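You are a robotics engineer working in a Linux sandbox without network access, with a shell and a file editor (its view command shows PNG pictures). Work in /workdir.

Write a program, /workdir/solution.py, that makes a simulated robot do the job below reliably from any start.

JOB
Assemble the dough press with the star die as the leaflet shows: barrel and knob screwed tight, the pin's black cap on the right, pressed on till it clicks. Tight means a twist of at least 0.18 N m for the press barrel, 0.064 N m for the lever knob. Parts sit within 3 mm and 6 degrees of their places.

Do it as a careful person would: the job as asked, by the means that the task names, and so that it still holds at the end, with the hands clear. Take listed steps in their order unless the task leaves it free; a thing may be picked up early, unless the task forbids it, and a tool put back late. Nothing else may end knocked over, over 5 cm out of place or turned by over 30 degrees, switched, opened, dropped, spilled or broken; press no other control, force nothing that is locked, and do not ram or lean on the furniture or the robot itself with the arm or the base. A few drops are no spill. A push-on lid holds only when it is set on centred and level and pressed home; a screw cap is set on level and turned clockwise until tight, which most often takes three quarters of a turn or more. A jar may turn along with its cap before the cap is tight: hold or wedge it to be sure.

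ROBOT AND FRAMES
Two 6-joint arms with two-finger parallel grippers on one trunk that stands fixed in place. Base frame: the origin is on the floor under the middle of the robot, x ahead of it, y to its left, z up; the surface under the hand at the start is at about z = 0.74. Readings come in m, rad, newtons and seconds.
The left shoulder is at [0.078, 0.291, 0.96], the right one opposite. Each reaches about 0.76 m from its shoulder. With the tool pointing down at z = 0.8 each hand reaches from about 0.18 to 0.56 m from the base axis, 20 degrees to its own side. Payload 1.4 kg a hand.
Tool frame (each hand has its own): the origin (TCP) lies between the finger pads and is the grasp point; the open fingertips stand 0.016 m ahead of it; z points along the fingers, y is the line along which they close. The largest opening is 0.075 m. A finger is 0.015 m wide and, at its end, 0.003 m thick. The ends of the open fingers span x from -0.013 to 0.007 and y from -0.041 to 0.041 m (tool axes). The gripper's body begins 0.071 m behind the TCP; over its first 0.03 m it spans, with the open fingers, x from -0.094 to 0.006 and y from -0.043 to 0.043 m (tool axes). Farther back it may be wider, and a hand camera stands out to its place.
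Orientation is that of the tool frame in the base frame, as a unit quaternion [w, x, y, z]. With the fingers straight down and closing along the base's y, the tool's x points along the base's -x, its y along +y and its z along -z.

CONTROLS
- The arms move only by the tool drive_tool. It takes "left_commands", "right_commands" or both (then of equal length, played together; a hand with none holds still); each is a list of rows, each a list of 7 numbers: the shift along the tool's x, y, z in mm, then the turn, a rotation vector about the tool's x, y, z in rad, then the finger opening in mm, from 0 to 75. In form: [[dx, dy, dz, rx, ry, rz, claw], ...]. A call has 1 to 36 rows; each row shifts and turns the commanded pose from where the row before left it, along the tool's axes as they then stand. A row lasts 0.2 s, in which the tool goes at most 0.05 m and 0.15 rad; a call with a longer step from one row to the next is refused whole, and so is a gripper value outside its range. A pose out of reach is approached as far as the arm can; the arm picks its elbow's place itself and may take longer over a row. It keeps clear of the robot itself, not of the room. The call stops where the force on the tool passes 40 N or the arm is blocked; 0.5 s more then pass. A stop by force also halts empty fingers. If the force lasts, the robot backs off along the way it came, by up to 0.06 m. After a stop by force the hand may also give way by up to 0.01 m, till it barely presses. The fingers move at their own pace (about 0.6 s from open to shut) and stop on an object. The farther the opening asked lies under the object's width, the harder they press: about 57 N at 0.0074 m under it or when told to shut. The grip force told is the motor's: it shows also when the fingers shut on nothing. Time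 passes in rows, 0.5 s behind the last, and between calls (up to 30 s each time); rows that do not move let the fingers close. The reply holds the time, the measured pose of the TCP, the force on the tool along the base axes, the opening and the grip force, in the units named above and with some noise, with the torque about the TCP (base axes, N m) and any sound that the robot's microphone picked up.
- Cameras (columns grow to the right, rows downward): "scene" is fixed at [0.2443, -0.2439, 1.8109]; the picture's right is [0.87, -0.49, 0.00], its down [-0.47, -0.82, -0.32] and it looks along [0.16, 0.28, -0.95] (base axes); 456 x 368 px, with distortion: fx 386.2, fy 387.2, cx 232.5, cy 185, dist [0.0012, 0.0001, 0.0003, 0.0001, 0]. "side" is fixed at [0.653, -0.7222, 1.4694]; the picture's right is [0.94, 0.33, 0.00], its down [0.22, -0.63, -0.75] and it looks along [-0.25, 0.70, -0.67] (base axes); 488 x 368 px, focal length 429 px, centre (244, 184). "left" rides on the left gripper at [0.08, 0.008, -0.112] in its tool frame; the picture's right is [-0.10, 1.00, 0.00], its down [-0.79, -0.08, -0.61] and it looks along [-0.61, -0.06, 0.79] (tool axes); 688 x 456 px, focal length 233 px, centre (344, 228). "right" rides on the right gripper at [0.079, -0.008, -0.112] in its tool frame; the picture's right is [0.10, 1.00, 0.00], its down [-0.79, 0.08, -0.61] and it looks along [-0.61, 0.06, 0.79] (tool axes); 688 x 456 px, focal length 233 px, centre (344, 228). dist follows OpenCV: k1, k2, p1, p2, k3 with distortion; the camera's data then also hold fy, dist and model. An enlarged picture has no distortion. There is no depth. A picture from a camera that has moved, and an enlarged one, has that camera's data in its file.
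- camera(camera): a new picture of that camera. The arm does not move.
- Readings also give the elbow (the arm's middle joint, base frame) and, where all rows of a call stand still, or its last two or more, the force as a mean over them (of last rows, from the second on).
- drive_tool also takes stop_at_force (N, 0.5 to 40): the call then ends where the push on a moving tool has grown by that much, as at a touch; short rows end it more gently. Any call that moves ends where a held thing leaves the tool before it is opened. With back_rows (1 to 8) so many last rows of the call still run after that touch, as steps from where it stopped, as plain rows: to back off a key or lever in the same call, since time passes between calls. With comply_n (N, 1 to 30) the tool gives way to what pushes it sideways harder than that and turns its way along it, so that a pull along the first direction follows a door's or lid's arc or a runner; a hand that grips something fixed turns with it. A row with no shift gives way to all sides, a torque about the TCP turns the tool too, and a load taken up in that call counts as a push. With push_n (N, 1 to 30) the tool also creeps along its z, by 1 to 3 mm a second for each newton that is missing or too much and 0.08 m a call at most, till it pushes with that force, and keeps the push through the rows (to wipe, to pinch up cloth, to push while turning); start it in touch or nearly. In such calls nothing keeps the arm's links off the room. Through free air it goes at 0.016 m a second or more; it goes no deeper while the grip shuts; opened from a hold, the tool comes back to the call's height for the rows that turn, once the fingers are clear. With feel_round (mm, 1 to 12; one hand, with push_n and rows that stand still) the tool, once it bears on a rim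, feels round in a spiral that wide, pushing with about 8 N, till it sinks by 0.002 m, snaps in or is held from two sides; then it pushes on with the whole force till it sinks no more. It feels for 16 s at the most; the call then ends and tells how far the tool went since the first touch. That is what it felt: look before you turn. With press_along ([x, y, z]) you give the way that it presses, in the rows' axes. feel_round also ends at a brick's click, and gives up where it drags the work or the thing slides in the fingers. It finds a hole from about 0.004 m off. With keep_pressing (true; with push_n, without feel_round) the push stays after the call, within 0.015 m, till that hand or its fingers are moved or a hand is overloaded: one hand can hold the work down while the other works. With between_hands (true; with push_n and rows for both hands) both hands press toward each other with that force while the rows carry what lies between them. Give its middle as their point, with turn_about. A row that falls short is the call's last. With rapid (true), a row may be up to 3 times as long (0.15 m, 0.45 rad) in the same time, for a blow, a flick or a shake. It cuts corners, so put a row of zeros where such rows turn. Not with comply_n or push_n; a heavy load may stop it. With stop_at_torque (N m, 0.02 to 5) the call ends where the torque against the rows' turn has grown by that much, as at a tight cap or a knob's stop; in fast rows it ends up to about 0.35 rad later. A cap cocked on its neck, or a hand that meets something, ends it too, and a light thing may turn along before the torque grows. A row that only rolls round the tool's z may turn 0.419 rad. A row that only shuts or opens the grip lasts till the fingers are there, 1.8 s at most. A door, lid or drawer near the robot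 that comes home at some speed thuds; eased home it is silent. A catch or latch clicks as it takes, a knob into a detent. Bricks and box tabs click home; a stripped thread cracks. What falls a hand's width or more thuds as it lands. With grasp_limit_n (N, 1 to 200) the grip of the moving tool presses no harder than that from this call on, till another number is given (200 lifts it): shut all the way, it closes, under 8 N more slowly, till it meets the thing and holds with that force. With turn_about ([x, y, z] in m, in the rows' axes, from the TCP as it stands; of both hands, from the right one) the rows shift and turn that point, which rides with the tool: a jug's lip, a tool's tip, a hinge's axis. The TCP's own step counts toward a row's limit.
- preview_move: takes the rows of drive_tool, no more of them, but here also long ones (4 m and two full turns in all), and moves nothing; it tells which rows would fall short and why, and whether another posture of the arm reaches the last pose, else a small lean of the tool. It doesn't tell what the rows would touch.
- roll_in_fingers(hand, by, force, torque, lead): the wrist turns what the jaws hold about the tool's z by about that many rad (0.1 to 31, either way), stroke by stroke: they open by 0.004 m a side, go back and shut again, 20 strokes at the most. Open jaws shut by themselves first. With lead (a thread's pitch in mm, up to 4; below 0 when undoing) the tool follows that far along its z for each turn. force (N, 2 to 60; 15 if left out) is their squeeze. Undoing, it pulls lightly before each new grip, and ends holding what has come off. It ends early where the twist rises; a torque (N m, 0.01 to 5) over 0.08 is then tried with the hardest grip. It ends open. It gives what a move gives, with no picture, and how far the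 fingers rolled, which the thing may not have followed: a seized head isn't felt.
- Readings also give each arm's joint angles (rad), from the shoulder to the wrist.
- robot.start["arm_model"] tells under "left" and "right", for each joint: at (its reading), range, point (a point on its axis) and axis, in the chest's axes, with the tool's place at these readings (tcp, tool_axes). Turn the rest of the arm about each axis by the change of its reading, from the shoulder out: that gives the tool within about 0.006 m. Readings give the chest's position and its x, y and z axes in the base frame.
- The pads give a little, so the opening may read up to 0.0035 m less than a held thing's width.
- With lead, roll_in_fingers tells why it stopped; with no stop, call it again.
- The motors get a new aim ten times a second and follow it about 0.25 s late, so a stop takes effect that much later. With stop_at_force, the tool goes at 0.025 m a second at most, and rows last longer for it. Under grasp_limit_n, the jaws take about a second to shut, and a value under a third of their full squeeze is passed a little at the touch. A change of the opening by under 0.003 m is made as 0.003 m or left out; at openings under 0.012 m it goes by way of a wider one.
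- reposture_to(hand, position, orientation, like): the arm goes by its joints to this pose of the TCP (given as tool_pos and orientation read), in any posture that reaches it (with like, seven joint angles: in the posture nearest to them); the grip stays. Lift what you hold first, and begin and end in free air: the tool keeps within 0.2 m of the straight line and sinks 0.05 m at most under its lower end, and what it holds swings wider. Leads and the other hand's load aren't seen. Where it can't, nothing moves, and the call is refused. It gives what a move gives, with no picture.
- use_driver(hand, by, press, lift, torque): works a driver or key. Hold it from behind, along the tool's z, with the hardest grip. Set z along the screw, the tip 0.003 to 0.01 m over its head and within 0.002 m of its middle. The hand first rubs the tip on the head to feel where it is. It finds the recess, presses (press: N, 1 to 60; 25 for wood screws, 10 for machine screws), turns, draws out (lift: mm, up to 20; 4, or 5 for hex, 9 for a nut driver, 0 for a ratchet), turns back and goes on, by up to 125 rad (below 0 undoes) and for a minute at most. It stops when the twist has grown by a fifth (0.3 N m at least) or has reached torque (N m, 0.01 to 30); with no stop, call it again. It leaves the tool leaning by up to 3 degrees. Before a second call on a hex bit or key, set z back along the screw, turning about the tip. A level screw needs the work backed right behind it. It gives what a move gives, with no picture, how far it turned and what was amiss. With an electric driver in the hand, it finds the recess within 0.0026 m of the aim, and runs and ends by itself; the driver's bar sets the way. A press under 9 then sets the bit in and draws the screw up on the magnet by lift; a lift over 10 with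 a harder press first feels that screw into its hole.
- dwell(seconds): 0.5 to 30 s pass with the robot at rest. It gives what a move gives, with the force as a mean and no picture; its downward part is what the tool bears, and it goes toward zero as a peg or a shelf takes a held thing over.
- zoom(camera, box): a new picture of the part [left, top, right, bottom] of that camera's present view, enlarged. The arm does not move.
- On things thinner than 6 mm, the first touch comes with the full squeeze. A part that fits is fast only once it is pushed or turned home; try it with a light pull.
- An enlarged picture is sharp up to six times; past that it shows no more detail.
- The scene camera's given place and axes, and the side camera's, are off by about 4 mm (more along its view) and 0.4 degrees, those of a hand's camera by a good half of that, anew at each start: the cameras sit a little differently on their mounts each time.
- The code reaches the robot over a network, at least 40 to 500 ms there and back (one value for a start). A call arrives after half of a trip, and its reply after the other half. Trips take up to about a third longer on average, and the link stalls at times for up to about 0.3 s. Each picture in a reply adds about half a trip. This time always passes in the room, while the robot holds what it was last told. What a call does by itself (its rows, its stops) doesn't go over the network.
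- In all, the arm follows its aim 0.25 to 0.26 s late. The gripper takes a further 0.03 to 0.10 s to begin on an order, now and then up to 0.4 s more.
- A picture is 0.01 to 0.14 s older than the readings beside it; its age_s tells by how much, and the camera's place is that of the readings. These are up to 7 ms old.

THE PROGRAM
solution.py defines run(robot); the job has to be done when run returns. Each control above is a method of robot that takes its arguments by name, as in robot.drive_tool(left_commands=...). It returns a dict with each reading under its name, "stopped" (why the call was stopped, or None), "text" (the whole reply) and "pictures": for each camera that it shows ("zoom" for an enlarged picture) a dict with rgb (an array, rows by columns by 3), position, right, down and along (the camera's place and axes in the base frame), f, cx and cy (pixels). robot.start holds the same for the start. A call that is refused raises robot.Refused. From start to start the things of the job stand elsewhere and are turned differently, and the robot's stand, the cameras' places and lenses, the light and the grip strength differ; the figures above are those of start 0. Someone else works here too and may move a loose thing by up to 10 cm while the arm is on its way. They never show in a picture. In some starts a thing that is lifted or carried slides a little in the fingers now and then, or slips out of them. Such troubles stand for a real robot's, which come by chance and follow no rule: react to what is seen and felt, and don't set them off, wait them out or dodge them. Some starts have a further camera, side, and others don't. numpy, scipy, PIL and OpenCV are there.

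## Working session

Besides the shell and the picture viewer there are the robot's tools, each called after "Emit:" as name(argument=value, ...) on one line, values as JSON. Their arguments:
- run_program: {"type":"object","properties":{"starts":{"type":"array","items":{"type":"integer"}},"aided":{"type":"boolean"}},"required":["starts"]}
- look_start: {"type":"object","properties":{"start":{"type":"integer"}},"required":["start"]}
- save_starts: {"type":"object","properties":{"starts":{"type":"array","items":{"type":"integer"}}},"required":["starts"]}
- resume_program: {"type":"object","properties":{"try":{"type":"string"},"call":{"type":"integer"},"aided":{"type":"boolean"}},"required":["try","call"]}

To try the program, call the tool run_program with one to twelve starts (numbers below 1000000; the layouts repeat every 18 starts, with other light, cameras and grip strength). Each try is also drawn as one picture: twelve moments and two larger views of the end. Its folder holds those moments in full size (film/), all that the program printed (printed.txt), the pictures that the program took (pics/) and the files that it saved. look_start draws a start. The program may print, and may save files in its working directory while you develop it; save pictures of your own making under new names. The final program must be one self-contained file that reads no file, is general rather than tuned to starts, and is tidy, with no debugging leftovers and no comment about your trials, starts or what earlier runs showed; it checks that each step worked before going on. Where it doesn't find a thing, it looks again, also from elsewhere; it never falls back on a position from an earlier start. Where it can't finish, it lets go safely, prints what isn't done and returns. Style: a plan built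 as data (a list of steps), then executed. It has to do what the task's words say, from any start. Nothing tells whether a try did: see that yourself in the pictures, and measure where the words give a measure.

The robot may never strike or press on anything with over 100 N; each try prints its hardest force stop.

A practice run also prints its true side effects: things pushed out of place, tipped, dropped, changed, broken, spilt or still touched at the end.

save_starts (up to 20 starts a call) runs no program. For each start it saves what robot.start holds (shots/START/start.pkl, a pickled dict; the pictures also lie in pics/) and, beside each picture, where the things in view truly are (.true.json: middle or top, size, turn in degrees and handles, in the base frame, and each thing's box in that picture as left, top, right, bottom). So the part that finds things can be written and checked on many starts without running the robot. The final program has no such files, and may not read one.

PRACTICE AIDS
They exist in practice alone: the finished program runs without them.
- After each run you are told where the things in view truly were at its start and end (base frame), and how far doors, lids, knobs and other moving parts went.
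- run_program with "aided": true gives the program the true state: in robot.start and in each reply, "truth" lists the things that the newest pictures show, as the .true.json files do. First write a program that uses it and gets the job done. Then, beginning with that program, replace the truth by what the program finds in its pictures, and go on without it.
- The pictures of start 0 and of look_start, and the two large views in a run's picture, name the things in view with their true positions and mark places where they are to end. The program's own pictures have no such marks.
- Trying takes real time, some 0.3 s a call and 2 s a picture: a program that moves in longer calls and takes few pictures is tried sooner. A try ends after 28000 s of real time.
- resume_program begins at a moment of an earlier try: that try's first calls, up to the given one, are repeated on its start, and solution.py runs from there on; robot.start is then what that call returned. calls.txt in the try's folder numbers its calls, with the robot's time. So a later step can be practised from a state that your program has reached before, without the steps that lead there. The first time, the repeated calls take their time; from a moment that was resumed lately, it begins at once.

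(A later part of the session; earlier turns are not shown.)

```bash
cd /workdir; cat src/h_survey.py src/i_grips.py
```

```text
# ---------------------------------------------------------------- finding things

GRID = np.stack(np.meshgrid(np.arange(150.0, 901, 5), np.arange(-480.0, 481, 5), [TABLE_Z], indexing="ij"), -1)[:, :, 0]


def on_grid(values, places):
    """The values of the grid's cells at some places, or 0 beyond it."""
    cells = ((places[..., :2] - GRID[0, 0, :2])[..., ::-1] / 5).astype(np.float32)
    found = cv2.remap(values.astype(np.float32), cells.reshape(len(cells), -1, 2), None, cv2.INTER_LINEAR)
    return found.reshape(places.shape[:-1])


def telltale(name):
    """The shape by whose paint a thing is sought."""
    return SHAPES[name][-1 if name == "pin" else 0]


def disc(radius):
    return cv2.getStructuringElement(cv2.MORPH_ELLIPSE, (2 * radius + 1,) * 2)


class Backdrop:
    """The boards that lean back behind the work: for each y of the grid, the x at which they meet the table."""

    def __init__(self):
        self.foot = np.full(GRID.shape[1], GRID[-1, 0, 0])

    def beyond(self, points):
        return points[..., 0] - np.interp(points[..., 1], GRID[0, :, 1], self.foot)

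    def gaps(self, balls):
        return np.minimum(0.82 * (0.7 * (balls[:, 2] - TABLE_Z) - self.beyond(balls)) - balls[:, 3], ROOMY)


class Scan:
    """A whole view from one camera, in which things are sought."""

    def __init__(self, cell, arm=None):
        self.cell, self.arm = cell, arm
        self.view = cell.look(arm) if arm else cell.picture("scene")
        self.features = self.view.features(cv2.GaussianBlur(self.view.rgb, (0, 0), 0.6))
        self.open = np.ones(self.features.shape[:2], np.uint8)
        for hider in (other for other in cell.arms.values() if other is not arm):
            balls = hider.balls(hider.joints, load=hider.load)[0]
            depths = (balls[:, :3] - self.view.eye) @ self.view.at[:3, 2]
            for pixel, radius, depth in zip(self.view.pixels(balls[:, :3]), balls[:, 3], depths):
                if depth > 60:
                    cv2.circle(self.open, tuple(pixel.astype(int).tolist()), int(self.view.f[0] * (radius + 10) / depth), 0, -1)
        if arm:
            self.open[self.covered([Body(hand_shapes(arm.gap), arm.tool)], 4)] = 0
        self.bare, self.within = self.table_top()

    def covered(self, bodies, margin, paints=PAINTS):
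        """The pixels that those shapes of some bodies cover which have one of these paints."""
        mask = np.zeros_like(self.open)
        for body, shape in ((body, shape) for body in bodies for shape in body.shapes if shape.paint in paints):
            points = carry(body.at, shape.balls()[:, :3] if isinstance(shape, Turned) else shape.corners)
            cv2.fillConvexPoly(mask, cv2.convexHull(self.view.pixels(points).clip(-3000, 3000).round().astype(np.int32)), 1)
        return cv2.dilate(mask, disc(margin)) > 0

    def like(self, paint):
        return likeness(self.features, PAINT_VALUES[PAINT_INDEX[paint]], 0.55).astype(np.float32)

    def from_above(self, image):
        return cv2.remap(image.astype(np.float32), self.view.pixels(GRID).astype(np.float32), None, cv2.INTER_LINEAR) > 0.5

    def table_top(self):
        """The cells of the grid that show bare table, and those that lie within its edges."""
        red, blue, light = np.moveaxis(self.features, -1, 0)
        bare = self.from_above((blue - red > -0.14) & (np.maximum(np.abs(red), np.abs(blue)) < 0.22) & (light > -0.7) & (self.open > 0))
        count, labels, stats, _ = cv2.connectedComponentsWithStats(cv2.erode(bare.astype(np.uint8), disc(3)))
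        points = np.argwhere((labels > 0) & (stats[labels, cv2.CC_STAT_AREA] > 300))[:, ::-1]
        within = np.zeros(bare.shape, np.uint8)
        if len(points):
            cv2.fillConvexPoly(within, cv2.convexHull(points.astype(np.int32)), 1)
        return bare, cv2.dilate(within, disc(2)) > 0

    def map_backdrop(self):
        shown = self.from_above(self.open * ~self.covered(self.cell.bodies(), 2))
        pale = self.from_above(self.like("white")) & ~self.bare & shown & (GRID[..., 0] > 560) & (GRID[..., 1] < 300)
        board = cv2.morphologyEx(cv2.morphologyEx(pale.astype(np.uint8), cv2.MORPH_OPEN, disc(1)), cv2.MORPH_CLOSE, disc(2))
        count, labels, stats, _ = cv2.connectedComponentsWithStats(board)
        board = (stats[labels, cv2.CC_STAT_AREA] > 500) & (labels > 0)
        foot = np.where(board, GRID[..., 0], GRID[-1, 0, 0]).min(0)
        self.cell.backdrop.foot = minimum_filter1d(median_filter(foot, 15), 17) - 3

    def map_clutter(self):
        """Takes whatever else stands on the table for a prism as high as the parts are."""
        cell = self.cell
        shown = self.from_above(self.open * ~self.covered(cell.bodies(), 3))
        occupied = shown & self.within & ~self.bare & (cell.backdrop.beyond(GRID) < -10)
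        count, labels = cv2.connectedComponents(cv2.morphologyEx(occupied.astype(np.uint8), cv2.MORPH_OPEN, disc(3)))
        outlines = [GRID[cv2.dilate((labels == label).astype(np.uint8), disc(2)) > 0] for label in range(1, count)]
        cell.clutter = [Body([Convex("white", np.r_[points, points + 66 * EZ])], np.eye(4))
                        for points in (points[ConvexHull(points[:, :2]).vertices] for points in outlines)]
        edged = np.pad(self.within.astype(np.uint8), 1)
        cell.inland = np.maximum(cell.inland, 5 * cv2.distanceTransform(edged, cv2.DIST_L2, 5)[1:-1, 1:-1])

    def patches(self, name, like):
        """The pixels in the middle of the likeliest patches of a thing's paint."""
        size = np.ptp(telltale(name).corners, axis=0)[:2].prod() ** 0.5
        blur = max(0.3 * size * self.view.f[0] / (self.view.eye[2] - TABLE_Z), 1.0)
        heap = cv2.GaussianBlur(like, (0, 0), blur) - 0.7 * cv2.GaussianBlur(like, (0, 0), 2.5 * blur)
        peaks = np.argwhere((heap == cv2.dilate(heap, disc(int(2 * blur)))) & (heap > max(0.06, 0.3 * heap.max())))
        return peaks[np.argsort(-heap[tuple(peaks.T)])[:4], ::-1]

    def match(self, body, paint, like, others):
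        """Slides a body over the table to where its paint best covers a patch; returns how well, and the pose."""
        pixels = self.view.pixels(body.corners())
        middle, step = (pixels.min(0) + pixels.max(0)) / 2, max(np.ptp(pixels, axis=0).max() / 30, 0.7)
        grid = middle + step * np.stack(np.meshgrid(*[np.arange(-32, 33)] * 2), -1)
        _, number, paints = self.view.cast([body] + others, grid[14:-14, 14:-14].reshape(-1, 2))
        mask = ((number >= 0) & (number < len(body.shapes)) & (paints == PAINT_INDEX[paint])).reshape(37, 37).astype(np.float32)
        patch = cv2.remap(like, grid.astype(np.float32), None, cv2.INTER_LINEAR)
        merits = cv2.matchTemplate(patch, 1.8 * mask - 0.8 * cv2.dilate(mask, disc(3)), cv2.TM_CCORR) / max(mask.sum(), 20)
        best = np.array(np.unravel_index(merits.argmax(), merits.shape))[::-1] - 14
        a, b = self.view.at_height([middle, middle + step * best], body.corners()[:, 2].mean())
        return merits.max(), shift(*b - a) @ body.at

    def support(self, pixel, height):
        """The pose of the spot, on the table or on the stand's base, under a point that is seen at some height."""
        x, y, _ = place = self.view.at_height(pixel, TABLE_Z + BASE_TOP + height)
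        if self.cell.knows("stand") and (np.abs(carry(invert(self.cell.stand), place)[:2]) < BASE_HALF).all():
            return on_table(x, y) @ shift(z=BASE_TOP)
        return on_table(*self.view.at_height(pixel, TABLE_Z + height)[:2])

    def guesses(self, name):
        """Poses that a thing may have, the likeliest first."""
        cell, paint = self.cell, telltale(name).paint
        others = cell.bodies([name] + ([] if cell.knows("stand") else ["stand", *cell.mounted]))
        alike = [other for other, value in PAINTS.items() if likeness(np.array(value), PAINT_VALUES[PAINT_INDEX[paint]]) > 0.2]
        like = self.like(paint) * self.open * ~self.covered(others, 1, alike)
        places = self.view.at_height(np.stack(np.meshgrid(*map(np.arange, self.view.size)), -1), TABLE_Z + 15)
        like *= on_grid((self.within | (cell.inland > 0)).astype(np.float32), places) * (cell.backdrop.beyond(places) < 5)
        pixels, found = self.patches(name, like), []
        if name == "block" and "pin" in cell.loose:
            pixels = np.r_[pixels, [self.view.pixels(carry(cell.loose["pin"], (0, 0, 17)))]]
        for pixel, rest in itertools.product(pixels, RESTS[name]):
            middle = carry(rest, telltale(name).corners.mean(0))
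            spot = self.support(pixel, middle[2])
            yaws = [0] if is_round(name, rest) else np.arange(0, 90 if name == "block" else 360, 15) * DEG
            tried = [self.match(showing(name, spot @ turn(EZ, yaw) @ shift(*-middle[:2]) @ rest), paint, like, others) for yaw in yaws]
            merits = np.array([merit for merit, _ in tried])
            found += [tried[i] for i in np.flatnonzero(merits == maximum_filter1d(merits, 7, mode="wrap"))]
        least = max([0.2] + [0.6 * merit for merit, _ in found])
        return [at for merit, at in sorted(found, key=lambda pair: -pair[0])[:10] if merit > least]

    def locate(self, name):
        """The pose of a thing, made out in enlarged views of its likeliest places, or None."""
        cell, best, view = self.cell, None, None
        riders = cell.mounted if name == "stand" else {}
        for at in self.guesses(name):
            body = showing(name, at)
            if view is None or not view.inside(view.pixels(body.corners())).all():
                view = cell.look(self.arm, [body], 30) if self.arm else cell.picture("scene", self.view, around([body], 30), 5.0)
            others = cell.hiding([name, *riders]) + [Body(SHAPES[rider], at @ seat) for rider, seat in riders.items()]
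            fit = Fit([view], body, on_its_support(body, 4.0, 6.0), others)
            if fit.good and fit.merit > 0.42 and (best is None or fit.merit > best.merit):
                best = fit
        return best and best.at

    def is_gone(self, name):
        body = showing(name, self.cell.loose[name])
        if not self.view.inside(self.view.pixels(body.corners().mean(0))) or not self.open[self.covered([body], 0)].all():
            return False
        cover, shown = self.view.cover(body, self.cell.bodies([name]))
        return shown > 0.6 and cover < 0.2

    def update(self):
        """Seeks whatever is unknown or has left its place."""
        cell = self.cell
        for name in [name for name in cell.loose if self.is_gone(name)]:
            del cell.loose[name]
        for name in RESTS:
            at = None if cell.knows(name) or (cell.lost_stand and name != "stand") else self.locate(name)
            if at is not None and name == "stand":
                cell.calibration.set_stand(at, 5.0 if self.arm or cell.calibration.learned else 1.0)
                cell.lost_stand = False
            elif at is not None:
                cell.loose[name] = at


def tuck(cell, arm):
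    """Folds an arm out of the scene camera's sight of the table."""
    side = SIDES[arm.hand]
    goal = shift(112, 180 * side, 1010) @ down(-66 * DEG * side)
    if np.linalg.norm(arm.tool[:3, 3] - goal[:3, 3]) > 30:
        cell.travel(arm, goal)


def viewpoints(cell, arm, target, distances=(110, 150, 200)):
    """Free tool poses from which a hand's camera sees a place, and their postures."""
    heading = np.arctan2(target[1] - 300 * SIDES[arm.hand], target[0] - 60)
    tools = np.array([shift(*target) @ down(heading + yaw * DEG, pitch * DEG, lean * DEG) @ shift(20, 0, -distance)
                      for yaw, pitch, lean, distance in itertools.product(range(-45, 46, 15), range(0, 51, 10), (-20, 0, 20), distances)])
    joints = arm.joints_for(tools)
    tools = tools[(joint_room(joints) > 0.15) & (np.abs(np.nan_to_num(joints[:, 5])) < 1.3)]
    if len(tools):
        tools = tools[np.minimum(*cell.clearance(arm, arm.joints_for(tools), alone=True)) > 24]
    return tools, arm.joints_for(tools)


LOOKOUTS = [(380, 60), (400, 260), (560, 130)]


def survey(cell, wanted):
    """Finds everything with the scene camera; the hands' cameras go on to seek those wanted things that it misses."""
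    empty = [arm for arm in cell.arms.values() if not arm.part]
    for arm in empty:
        tuck(cell, arm)
    scan = Scan(cell)
    if not cell.inland.any():
        scan.map_backdrop()
    scan.update()
    if len(empty) == 2 and cell.knows("stand"):
        scan.map_backdrop()
        scan.map_clutter()
    for (x, y), arm in itertools.product(LOOKOUTS, empty):
        if all(map(cell.knows, wanted)):
            return
        tools, joints = viewpoints(cell, arm, (x, y * SIDES[arm.hand], TABLE_Z + 90), (170, 220))
        high = tools[:, 2, 3] > TABLE_Z + POST_TOP + 40
        if high.any():
            cell.travel(arm, tools[high][np.argmax(joint_room(joints[high]) + cell.random.normal(0, 0.1, high.sum()))])
            Scan(cell, arm).update()
            tuck(cell, arm)
    missing = [name for name in wanted if not cell.knows(name)]
    if missing:
        raise Trouble("not found: " + ", ".join(missing))


# ---------------------------------------------------------------- how the parts are held

ROLLS = turns(EZ, np.arange(24) * -15 * DEG)
HOVER = 45.0


def holds(width, point, depth, tilts, liked=25, headings=(0,), dislike=0.0):
    """Ways to hold a part: the middle of the pads, depth along the fingers, meets a point of it."""
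    return [(shift(*point) @ down(heading * DEG, tilt * DEG) @ shift(2.5, 0, -depth), width, dislike + 0.003 * abs(tilt - liked))
            for tilt in tilts for heading in headings]


class Handling:
    """The ways to hold a part; those of makeshift only serve to shift it on the table."""

    def __init__(self, ways, makeshift=(), squeeze=30.0, lift=HOVER, spare=26.0, rolls=ROLLS):
        self.holds, self.widths, self.dislike = map(np.array, zip(*ways, *makeshift))
        self.proper = np.arange(len(self.holds)) < len(ways)
        self.squeeze, self.lift, self.rolls = squeeze, lift, rolls
        self.wide, self.slack = min(self.widths[0] + spare, OPEN), self.widths[0] + 12


HANDLING = {
    "dish": Handling(holds(54, (0, 0, 14), 6, range(0, 51, 10)) + holds(54, (0, 0, 15), 9, range(0, 51, 10), dislike=0.08), squeeze=25.0),
    "die": Handling(holds(43, (0, 0, 11), 11.5, range(0, 46, 5))),
    "barrel": Handling(holds(49.5, (0, 0, 50), 4, range(-60, 141, 10))
                       + holds(49.5, (0, 0, 46), 11, range(-60, 141, 10), dislike=0.05), spare=15.0),
    "piston": Handling(holds(24, (0, 0, 66), 6, range(0, 101, 10))),
    "lever": Handling([way for y in (0, 20, -20) for way in
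                       holds(16, (0, y, 11.5), 9, range(-20, 41, 10), headings=(90, -90), dislike=0.001 * abs(y))],
                      holds(8, STUD + 6 * EZ, 12, (15, 30), headings=range(0, 360, 30), dislike=0.25),
                      squeeze=45.0, rolls=ROLLS[:1]),
    "pin": Handling(holds(22, (0, 0, 63), 10, [*range(0, 56, 5), 65, 75, 85]), squeeze=60.0, lift=60.0),
    "cap": Handling(holds(22, (0, 0, 11), 10, range(0, 46, 5)), squeeze=60.0),
    "knob": Handling(holds(34, (0, 0, 18), 8, range(0, 51, 10), liked=15), spare=20.0),
    "stand": Handling(holds(35.6, (0, 79.4, 158), 2, range(-45, 46, 15), liked=0, headings=(0, 180))
                      + holds(40.6, (0, 76, 176), 2, range(-45, 46, 15), liked=0, headings=(90, -90), dislike=0.1),
                      squeeze=60.0, lift=55.0, rolls=ROLLS[:1]),
    "post": Handling([way for z in (105, 120, 135) for way in
                      holds(35.6, (0, 79.4, z), 3, range(20, 101, 10), liked=55, headings=(180,))],
                     squeeze=40.0, spare=22.0, rolls=ROLLS[:1]),
    "press": Handling([(shift(z=70) @ down(0, tilt * DEG) @ shift(-5.5, 0, -16), 0, 0.003 * tilt) for tilt in range(10, 51, 10)]),
    "nudge": Handling([(shift(0, -2.3, 10) @ down(90 * DEG, tilt * DEG) @ turn(EZ, roll * DEG) @ shift(z=-16), 0, 0.003 * abs(tilt - 40))
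                       for tilt in range(25, 66, 10) for roll in (90, -90)], rolls=ROLLS[:1]),
}


PUT_DOWN_AS = {name: [UPRIGHT] for name in SEATS} | {"barrel": RESTS["barrel"], "pin": RESTS["pin"][1:]}


def comfort(*postures):
    """A mark for a set of postures: positive if all of them keep clear of the joints' ends."""
    room = np.min([joint_room(joints) for joints in postures], 0)
    bent = np.nan_to_num(np.abs(postures[0][..., 4:]) @ [0.06, 0.04])
    return np.where(room > 0.07, 0.5 + np.minimum(room, 0.35) - bent, 0.0)


def rate_stances(cell, arm, tools, back, gap, without=(), tries=24):
    """Marks for tool poses (holds by rolls) that are reached along a line from back; 0 where one cannot be."""
    flat = tools.reshape(-1, 4, 4)
    postures = [arm.joints_for(shift(*back * share) @ flat) for share in (0, 0.4, 1)]
    marks = comfort(*postures) * (carry_balls(flat, HAND_BALLS) @ [0, 0, 1, -1] > TABLE_Z).all(1)
    rank = np.argsort(np.argsort(-marks.reshape(tools.shape[:2]), 1), 1).ravel()
    marks[rank >= tries] = 0
    for joints in postures:
        left = np.flatnonzero(marks > 0)
        if len(left):
            around, above = cell.clearance(arm, joints[left], gap, without=without, alone=True)
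            marks[left] = np.where((around > 2) & (above > 1), marks[left] - 0.012 * np.maximum(12 - around, 0) / 2, 0)
    return marks.reshape(tools.shape[:2])


class Stances:
    """For a part at a pose, the best tool pose and its mark for each arm and hold.

    The tool must also be able to turn the part clockwise by sweep steps. After troubles, the marks vary by chance.
    """

    def __init__(self, cell, name, at, back, gap, without=(), tries=24, sweep=0, hand=None):
        handling, self.at = HANDLING[name], at
        tools = at @ handling.rolls[None] @ handling.holds[:, None]
        marks = np.array([rate_stances(cell, arm, tools, np.asarray(back, float), gap, without, tries)
                          if hand in (None, arm.hand) else np.zeros(tools.shape[:2]) for arm in cell.arms.values()])
        marks = np.min([np.roll(marks, -i, 2) for i in range(sweep + 1)], 0)
        marks *= 1 - 0.05 * min(cell.troubles, 4) * cell.random.random(marks.shape)
        self.marks = np.where(marks.max(2) > 0, marks.max(2) - handling.dislike, 0)
        self.tools = tools[np.arange(len(tools)), marks.argmax(2)]

    def best(self, cell, purpose):
        """The best arm, and its tool pose in the part's frame."""
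        if self.marks.max() <= 0:
            raise Trouble(f"no way to {purpose}")
        index = np.unravel_index(self.marks.argmax(), self.marks.shape)
        return list(cell.arms.values())[index[0]], invert(self.at) @ self.tools[index]


def in_the_way(cell, name):
    """What a part that is put down has to keep clear of, the way of the dish into the stand included."""
    lane = Body([Block("white", (-45, 45), (-170, -100), (0, 60))], cell.stand)
    return cell.bodies([name]) + cell.clutter + cell.reserved + [cell.backdrop, ROOM] + [lane] * ("dish" not in cell.mounted)


def free_spots(cell, name, radius):
    """Places where a part can be put down for a new grip: one near each arm and one between them."""
    grid = np.array(list(itertools.product(range(290, 561, 15), range(-330, 331, 15), [TABLE_Z + 12])), float)
    room = np.min([thing.gaps(points_as_balls(grid, radius + 25.0)) for thing in in_the_way(cell, name)], 0)
    room = np.minimum(room, on_grid(cell.inland, grid) - radius - 40)
    reach = np.array([np.hypot(grid[:, 0] - 60, grid[:, 1] - 300 * side) for side in SIDES.values()])
    strains = [np.abs(reach[0] - 350), np.abs(reach[1] - 350), reach.max(0) - 350]
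    return [grid[np.argmax(np.minimum(room, 20) + 10 * np.minimum(room + 12, 0) - 0.25 * strain), :2] for strain in strains]


def resting_places(cell, name):
    """The stances at poses in which a part can be put down."""
    radius = {"lever": 60, "barrel": 35, "pin": 35, "piston": 30}.get(name, 22)
    poses = [on_table(x, y, yaw) @ rest for x, y in free_spots(cell, name, radius) for rest in PUT_DOWN_AS[name]
             for yaw in ([0] if is_round(name, rest) else np.arange(0, 360, 20) * DEG)]
    things = in_the_way(cell, name)
    return [Stances(cell, name, at, HOVER * EZ, HANDLING[name].wide, [name], tries=2)
            for at in poses if min(thing.gaps(Body(SHAPES[name], at).balls()).min() for thing in things) > 10]


class Carry:
    """One arm's way with a part: the hold, the tool poses at both ends, and where it rests if this is not yet its seat."""

    def __init__(self, cell, name, start, end, marks, rest=None):
        index = np.unravel_index(marks.argmax(), marks.shape)
        self.name, self.arm, self.hold, self.mark = name, list(cell.arms.values())[index[0]], index[1], marks.max()
        self.start, self.end, self.rest = start and start.tools[index], end.tools[index], rest


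def plan_carry(cell, name, seat=None):
    """The next carry that brings a part to the stances at its seat, by way of up to two rests; with no seat, to any rest."""
    handling, holder = HANDLING[name], cell.holder(name)
    if holder:
        start, first = None, np.outer([arm is holder for arm in cell.arms.values()], np.arange(len(handling.holds)) == holder.hold)
    else:
        start = Stances(cell, name, cell.loose[name], handling.lift * EZ, handling.wide)
        first = start.marks
    carries, onward = [], np.ones(first.shape)
    if seat:
        onward = seat.marks * handling.proper
        carries.append(Carry(cell, name, start, seat, np.minimum(first, onward) * (0.1 if holder and is_askew(holder) else 1)))
        if carries[0].mark > 0.4:
            return carries[0]
    rests = resting_places(cell, name)
    for _ in range(2 if seat else 1):
        through = [np.minimum(rest.marks, np.minimum(rest.marks, onward).max()) * 0.75 for rest in rests]
        carries += [Carry(cell, name, start, rest, np.minimum(first, marks), rest.at) for rest, marks in zip(rests, through)]
        onward = np.max(through + [onward], 0)
    best = max(carries, key=lambda c: c.mark, default=None)
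    if best is None or best.mark <= 0:
        raise Trouble(f"no way to take the {name}")
    return best


def is_askew(arm):
    """Whether a held part has slid far from its hold."""
    hold = HANDLING[arm.part].holds[arm.hold]
    grip = invert(arm.load.at)
    if arm.part == "lever":
        return np.linalg.norm(step_between(hold, grip) * [1, 1, 1, 30, 30, 30]) > 10
    return abs(grip[2, 3] - hold[2, 3]) > 7 or angle_between(grip[2, :3], hold[2, :3]) > 18 * DEG
```

```bash
cd /workdir; cat src/j_handle.py src/k_stand.py src/m_plan.py
```

```text
# ---------------------------------------------------------------- taking parts and putting them down

def park(cell, arm):
    goal = shift(225, 335 * SIDES[arm.hand], 1010) @ down(0, 5 * DEG)
    if np.linalg.norm(arm.tool[:3, 3] - goal[:3, 3]) > 30:
        cell.travel(arm, goal)


def approach(cell, arm, tool):
    """Travels to a pose near the work, to which the hand will also withdraw; an idle arm makes way."""
    other = cell.other(arm)
    ahead = arm.balls(np.linspace(arm.joints, arm.joints_for(tool), 8), load=arm.load).reshape(-1, 4)
    if not other.engaged and other.gaps(ahead + [0, 0, 0, 15]).min() < ROOMY:
        park(cell, other)
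    cell.travel(arm, tool)
    arm.exit = tool[:3, 3]


def withdraw(cell, arm):
    """Gets a hand free of the work; the fingers open unless they carry a part."""
    if not arm.part and arm.claw != arm.opening:
        cell.set_claw(arm, arm.opening)
    place, arm.exit = arm.exit, None
    if place is not None:
        cell.move(arm, arm.line(pose(arm.tool[:3, :3], place), 12))


def let_go(cell, arm, opening):
    cell.relax(arm)
    arm.part, arm.load, arm.opening = None, None, opening
    withdraw(cell, arm)


def holds_width(arm, width):
    return abs(arm.gap - width + 1) < 4.5


def close_on(cell, arm, name, relative, see, squeeze=None):
    """Leads the open fingers onto a thing and shuts them; see tells its pose, which is checked again at the last."""
    handling, at = HANDLING[name], see()
    for _ in range(3):
        cell.settle(arm, at @ relative)
        at = see()
        if np.linalg.norm((at @ relative - arm.tool)[:3, 3]) < 3:
            break
    arm.opening = arm.claw
    cell.set_claw(arm, 0.0, grasp_limit_n=squeeze or handling.squeeze)
    if not holds_width(arm, handling.widths).any():
        raise Trouble(f"the fingers missed the {name}")
    return at


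def take_on(arm, name, hold, at, relative):
    """Notes that the fingers, meant to be at a pose relative to a thing, have shut on it and drawn it to their middle."""
    held = invert(arm.tool) @ at
    arm.part, arm.hold, arm.load = name, hold, Body(SHAPES[name], shift(y=-(held @ relative)[1, 3]) @ held)


def check_load(cell, arm):
    if not holds_width(arm, HANDLING[arm.part].widths[arm.hold]) or not cell.see_load(arm):
        raise Trouble(f"the {arm.part} is not seen in the fingers")


def pick(cell, carry):
    arm, name, handling = carry.arm, carry.name, HANDLING[carry.name]
    relative = invert(cell.loose[name]) @ carry.start

    def see():
        cell.see_loose(arm, name)
        return cell.loose[name]

    arm.claw = arm.opening = handling.wide
    approach(cell, arm, shift(z=handling.lift) @ carry.start)
    take_on(arm, name, carry.hold, close_on(cell, arm, name, relative, see), relative)
    del cell.loose[name]
    arm.exit = None
    cell.move(arm, arm.line(shift(z=handling.lift) @ arm.tool, 5 if name == "pin" else 12))
    check_load(cell, arm)


def upright_on(at, target):
    """A round part's pose moved onto a target with the least turning."""
    return pose(swing(at[:3, 2], target[:3, 2])[:3, :3] @ at[:3, :3], target[:3, 3])


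def tool_for(arm, target):
    """The tool pose that brings the held part to a pose."""
    if arm.part != "lever":
        target = upright_on(arm.tool @ arm.load.at, target)
    return target @ invert(arm.load.at)


def put_down(cell, carry):
    arm, name = carry.arm, carry.name
    approach(cell, arm, shift(z=HOVER) @ carry.end)
    cell.see_load(arm)
    cell.settle(arm, tool_for(arm, shift(z=4) @ carry.rest), within=2)
    cell.glide(arm, tool_for(arm, shift(z=-1.5) @ carry.rest), 2, free=False)
    cell.loose[name] = carry.rest
    let_go(cell, arm, HANDLING[name].wide)
    cell.see_loose(arm, name)


def find(cell, name):
    """Makes sure that a part's place is known, and notes what else has been moved."""
    if not cell.holder(name):
        Scan(cell).update()
    if not cell.knows(name) or not cell.knows("stand"):
        survey(cell, ["stand", name])


def set_aside(cell, name):
    find(cell, name)
    carry = plan_carry(cell, name)
    if not cell.holder(name):
        pick(cell, carry)
    put_down(cell, carry)


def fetch(cell, name, seat, back, **options):
    """Brings a part to where it stands back from its seat (both in the stand's frame); returns the arm that has it."""
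    for _ in range(4):
        find(cell, name)
        way = cell.stand[:3, :3] @ back
        carry = plan_carry(cell, name, Stances(cell, name, cell.stand @ seat, way, HANDLING[name].slack, [name], **options))
        if not cell.holder(name):
            pick(cell, carry)
        if carry.rest is not None:
            put_down(cell, carry)
        elif not is_askew(carry.arm) or cell.troubles > 2:
            approach(cell, carry.arm, shift(*way) @ carry.end)
            return carry.arm
    raise Trouble(f"the {name} could not be fetched")


def align(cell, arm, seat):
    """Brings the held part to a pose in the stand's frame by sight; returns the stand's pose as this hand sees it."""
    for _ in range(4):
        stand = cell.see_stand(arm)
        check_load(cell, arm)
        goal = tool_for(arm, stand @ seat)
        if np.linalg.norm(carry(arm.tool - goal, arm.tip)) < 4:
            break
        cell.settle(arm, goal, 2.0, arm.tip)
    return stand


# ---------------------------------------------------------------- measuring the hands, and setting the stand right

def calibrate(cell):
    """Each hand looks at the stand from three postures that differ widely."""
    for arm in cell.arms.values():
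        tools, joints = viewpoints(cell, arm, carry(cell.stand, (0, 10, 70)))
        if not len(tools):
            continue
        tuck(cell, cell.other(arm))
        taken = [np.median(joints, 0) + 0.1 * cell.troubles * cell.random.normal(size=6)]
        for choose in (np.argmin, np.argmax, np.argmax):
            index = choose(cdist(joints, taken).min(1))
            taken.append(joints[index])
            cell.travel(arm, tools[index])
            cell.see_stand(arm)


STAND_LIFT, STAND_WEIGHT, STAND_MIDDLE = 14.0, 3.5, np.array([0, 28, 45])


def placing(at):
    return np.array([at[0, 3], at[1, 3], yaw_of(at)])


def awkwardness(places):
    """How ill a place of the stand (x, y, yaw) suits the left hand with the pin and the right one with the post."""
    x, y, yaw = np.moveaxis(places, -1, 0)
    return ((x - 470) / 65) ** 2 + ((y - 45) / 100) ** 2 + (wrap(yaw + 105 * DEG) / (18 * DEG)) ** 2


def footprint_gaps(places, points):
    """The free space between the stand's base at some places and the nearest of some points."""
    x, y = np.moveaxis(points[:, :2] - places[..., None, :2], -1, 0)
    cos, sin = np.cos(places[..., 2:]), np.sin(places[..., 2:])
    across, along = np.abs(cos * x + sin * y) - BASE_HALF[0], np.abs(cos * y - sin * x) - BASE_HALF[1]
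    return (np.hypot(np.maximum(across, 0), np.maximum(along, 0)) + np.minimum(np.maximum(across, along), 0)).min(-1)


def ground_plan(body):
    points = body.corners() if body.shapes[0].paint == "white" and not hasattr(body.shapes[0], "balls") else body.balls()[:, :3]
    return np.unique((points[:, :2] / 8).round(), axis=0) * 8


def stand_routes(cell):
    """Ways to shift the stand just above the table, the best first, each with the loose parts that are in its way."""
    start = placing(cell.stand)
    plans = {name: ground_plan(Body(SHAPES[name], at)) for name, at in cell.loose.items() if name != "pin" or at[2, 2] < 0.9}
    movable = {name: points for name, points in plans.items() if name in SEATS}
    rim = GRID[(cell.inland > 0) & (cell.inland <= 5)][::4]
    fixed = np.concatenate([points for name, points in plans.items() if name not in SEATS] + [rim[:, :2]]
                           + [ground_plan(body) for body in cell.clutter] + [np.c_[cell.backdrop.foot, GRID[0, :, 1]][::3]])
    fixed = fixed[np.linalg.norm(fixed - start[:2], axis=1) < 420]

    def costs(paths):
        def short(points):
            gaps = footprint_gaps(paths, points)
            least = min(footprint_gaps(start, points) - 1, 12)
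            return np.maximum(np.maximum(least - gaps.min(1), 24 - gaps[:, -1]), 0)

        blocking = {name: short(points) > 0 for name, points in movable.items()}
        length = np.linalg.norm(np.diff(paths, axis=1) * [1, 1, 100], axis=2).sum(1)
        return awkwardness(paths[:, -1]) + 0.4 * short(fixed) + sum(blocking.values()) + 0.002 * length, blocking

    goals = np.array(list(itertools.product(range(430, 521, 10), range(-50, 121, 10), np.arange(-113, -92, 4) * DEG)))
    routes = []
    for goal in goals[np.argsort(costs(goals[:, None])[0])[:60:3]]:
        turned = wrap(goal[2] - start[2])
        for angle in [turned] + [turned - 2 * np.pi * np.sign(turned)] * (abs(turned) > 2.2):
            sways = cell.random.normal(0, 45, (120, 1, 2)) + cell.random.normal(0, 15, (120, 2, 2))
            knots = start[:2] + np.sort(cell.random.random((120, 2, 1)), 1) * (goal - start)[:2] + sways
            knots[0] = start[:2], goal[:2]
            ends = np.ones((120, 1))
            paths = np.concatenate([np.linspace(a, b, count, endpoint=False, axis=1) for a, b, count in (
                (ends * start, np.c_[knots[:, 0], ends * start[2]], 4),
                (np.c_[knots[:, 0], ends * start[2]], np.c_[knots[:, 1], ends * (start[2] + angle)], 14),
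                (np.c_[knots[:, 1], ends * (start[2] + angle)], ends * [*goal[:2], start[2] + angle], 4))]
                + [(ends * [*goal[:2], start[2] + angle])[:, None]], 1)
            cost, blocking = costs(paths)
            best = cost.argmin()
            routes.append((cost[best], paths[best], [name for name in blocking if blocking[name][best]]))
    return sorted(routes, key=lambda route: route[0])


def first_leg(cell, path):
    """The arm, the hold and the piece of a path with which the fewest and easiest carries of the stand begin."""
    handling = HANDLING["stand"]
    tools = np.array([on_table(*place) for place in path])[None] @ handling.holds[:, None]
    marks = np.concatenate([rate_stances(cell, arm, tools, handling.lift * EZ, handling.wide, ["stand"], len(path))
                            for arm in cell.arms.values()])
    dislike, effort, leg = np.tile(handling.dislike, 2), np.zeros(len(path)), None
    for first in range(len(path) - 2, -1, -1):
        worst = np.minimum.accumulate(marks[:, first:], 1)[:, 1:]
        efforts = np.where(worst > 0.4, 2 - worst + dislike[:, None] + effort[first + 1:], np.inf)
        effort[first], leg = efforts.min(), np.unravel_index(efforts.argmin(), efforts.shape)
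    if np.isinf(effort[0]):
        return None
    arm, hold = divmod(leg[0], len(handling.holds))
    return list(cell.arms.values())[arm], hold, path[:leg[1] + 2]


def carry_stand(cell, arm, hold, path):
    handling = HANDLING["stand"]
    relative = handling.holds[hold]
    arm.claw = arm.opening = handling.wide
    approach(cell, arm, shift(z=handling.lift) @ cell.stand @ relative)
    at = close_on(cell, arm, "stand", relative, lambda: cell.see_stand(arm))
    take_on(arm, "stand", hold, at, relative)
    grip = invert(at) @ arm.tool @ shift(y=-(invert(at @ relative) @ arm.tool)[1, 3])
    lifted = arm.joints_for(np.array([shift(z=STAND_LIFT) @ on_table(*place) @ grip for place in path]))
    landed = arm.joints_for(on_table(*path[-1]) @ grip)
    postures = np.r_[eased(arm.hand, np.r_[[arm.joints], lifted[:1]], 5), eased(arm.hand, lifted, 11),
                     eased(arm.hand, np.r_[lifted[-1:], [landed]], 4)]
    bearing = np.array([arm.strain(joints, STAND_WEIGHT * EZ, carry(invert(grip), STAND_MIDDLE)) for joints in postures])
    bearing[[0, 1, -2, -1]] *= [[0.3], [0.7], [0.5], [0]]
    stopped = cell.drive({arm: arm.lead(postures)[0][1:] + bearing})
    now = arm.tool @ invert(grip)
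    cell.calibration.set_stand(on_table(*placing(now)), 6.0)
    arm.exit = arm.tool[:3, 3] + handling.lift * EZ
    let_go(cell, arm, handling.wide)
    if stopped:
        raise Trouble(f"the {arm.hand} arm was stopped: {stopped}")
    cell.see_stand(arm)


def place_stand(cell):
    """Turns and shifts the stand to where both hands can work on it."""
    for _ in range(10):
        held = [arm.part for arm in cell.arms.values() if arm.part]
        if held:
            set_aside(cell, held[0])
        find(cell, "stand")
        now, cell.reserved = awkwardness(placing(cell.stand)), []
        routes = stand_routes(cell) if now > 0.9 else []
        if not routes or now < min(awkwardness(routes[0][1][-1]) + 0.5, 2):
            return
        leg, path, blocking = next(((leg, path, blocking) for _, path, blocking in routes[:8]
                                    for leg in [first_leg(cell, path)] if leg), (None, None, None))
        if leg is None:
            raise Trouble("no way to carry the stand")
        if blocking:
            cell.reserved = [Body(SHAPES["stand"][:1], on_table(*place)) for place in path[::2]]
            set_aside(cell, blocking[0])
        else:
            carry_stand(cell, *leg)
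    raise Trouble("the stand does not get to a good place")


# ---------------------------------------------------------------- the plan

def find_parts(cell):
    survey(cell, ["stand", *SEATS])


def clear_hands(cell):
    for arm in cell.arms.values():
        park(cell, arm)


# What each step does, the part that it fits, and how.
PLAN = [
    ("find the stand and the parts", None, find_parts, {}),
    ("measure the hands against the stand", None, calibrate, {}),
    ("set the stand where both hands reach it", None, place_stand, {}),
    ("slide the dish under the shelf", "dish", slide_dish, {}),
    ("lay the star die on the neck", "die", drop_in, dict(name="die", clear=6, depth=6, hover=25)),
    ("set the barrel on the neck", "barrel", drop_in, dict(name="barrel", clear=12.2, rest=6.8)),
    ("screw the barrel tight", "barrel", screw_tight, dict(name="barrel")),
    ("put the piston in the barrel", "piston", drop_in, dict(name="piston", clear=51, depth=8, hover=18)),
    ("lay the lever in the slot", "lever", lay_lever, {}),
    ("push the pin in from the left", "pin", insert_pin, {}),
    ("press the cap on from the right till it clicks", "cap", press_cap, {}),
    ("set the knob on the stud", "knob", start_knob, {}),
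    ("screw the knob tight", "knob", screw_tight, dict(name="knob")),
    ("centre the lever", "lever", centre_lever, {}),
    ("push the pin's head home", "pin", seat_pin, {}),
    ("take the hands clear", None, clear_hands, {}),
]
TRIES = 7


def get_free(cell):
    """Takes both hands out of the work; a part that is still in the fingers stays there."""
    for arm in cell.arms.values():
        if arm.part and not holds_width(arm, HANDLING[arm.part].widths[arm.hold]):
            arm.part, arm.load = None, None
        try:
            cell.relax(arm)
            withdraw(cell, arm)
        except Trouble as trouble:
            print(f"while withdrawing: {trouble}")


def give_up(cell):
    get_free(cell)
    for arm in cell.arms.values():
        try:
            if arm.part:
                put_down(cell, plan_carry(cell, arm.part))
            park(cell, arm)
        except Trouble as trouble:
            print(f"while letting go: {trouble}")


def run(robot):
    cell, troubles, todo, shaken = Cell(robot), [0] * len(PLAN), list(range(len(PLAN))), False
    while todo and troubles[todo[0]] < TRIES:
        words, part, action, options = PLAN[todo[0]]
        cell.troubles = troubles[todo[0]]
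        try:
            if shaken:
                get_free(cell)
                survey(cell, ["stand"])
            action(cell, **options)
            print(f"done: {words}")
            todo, shaken = todo[1:], False
        except (Trouble, robot.Refused) as trouble:
            print(f"trouble with '{words}': {trouble}")
            troubles[todo[0]] += 1
            undone = [i for i in range(todo[0]) if PLAN[i][1] and (PLAN[i][1] not in cell.mounted or PLAN[i][1] in cell.doubted)]
            todo, shaken = sorted({*undone, *todo}), True
            cell.doubted.clear()
    if todo:
        give_up(cell)
        print("not done: " + "; ".join(PLAN[i][0] for i in todo))
```

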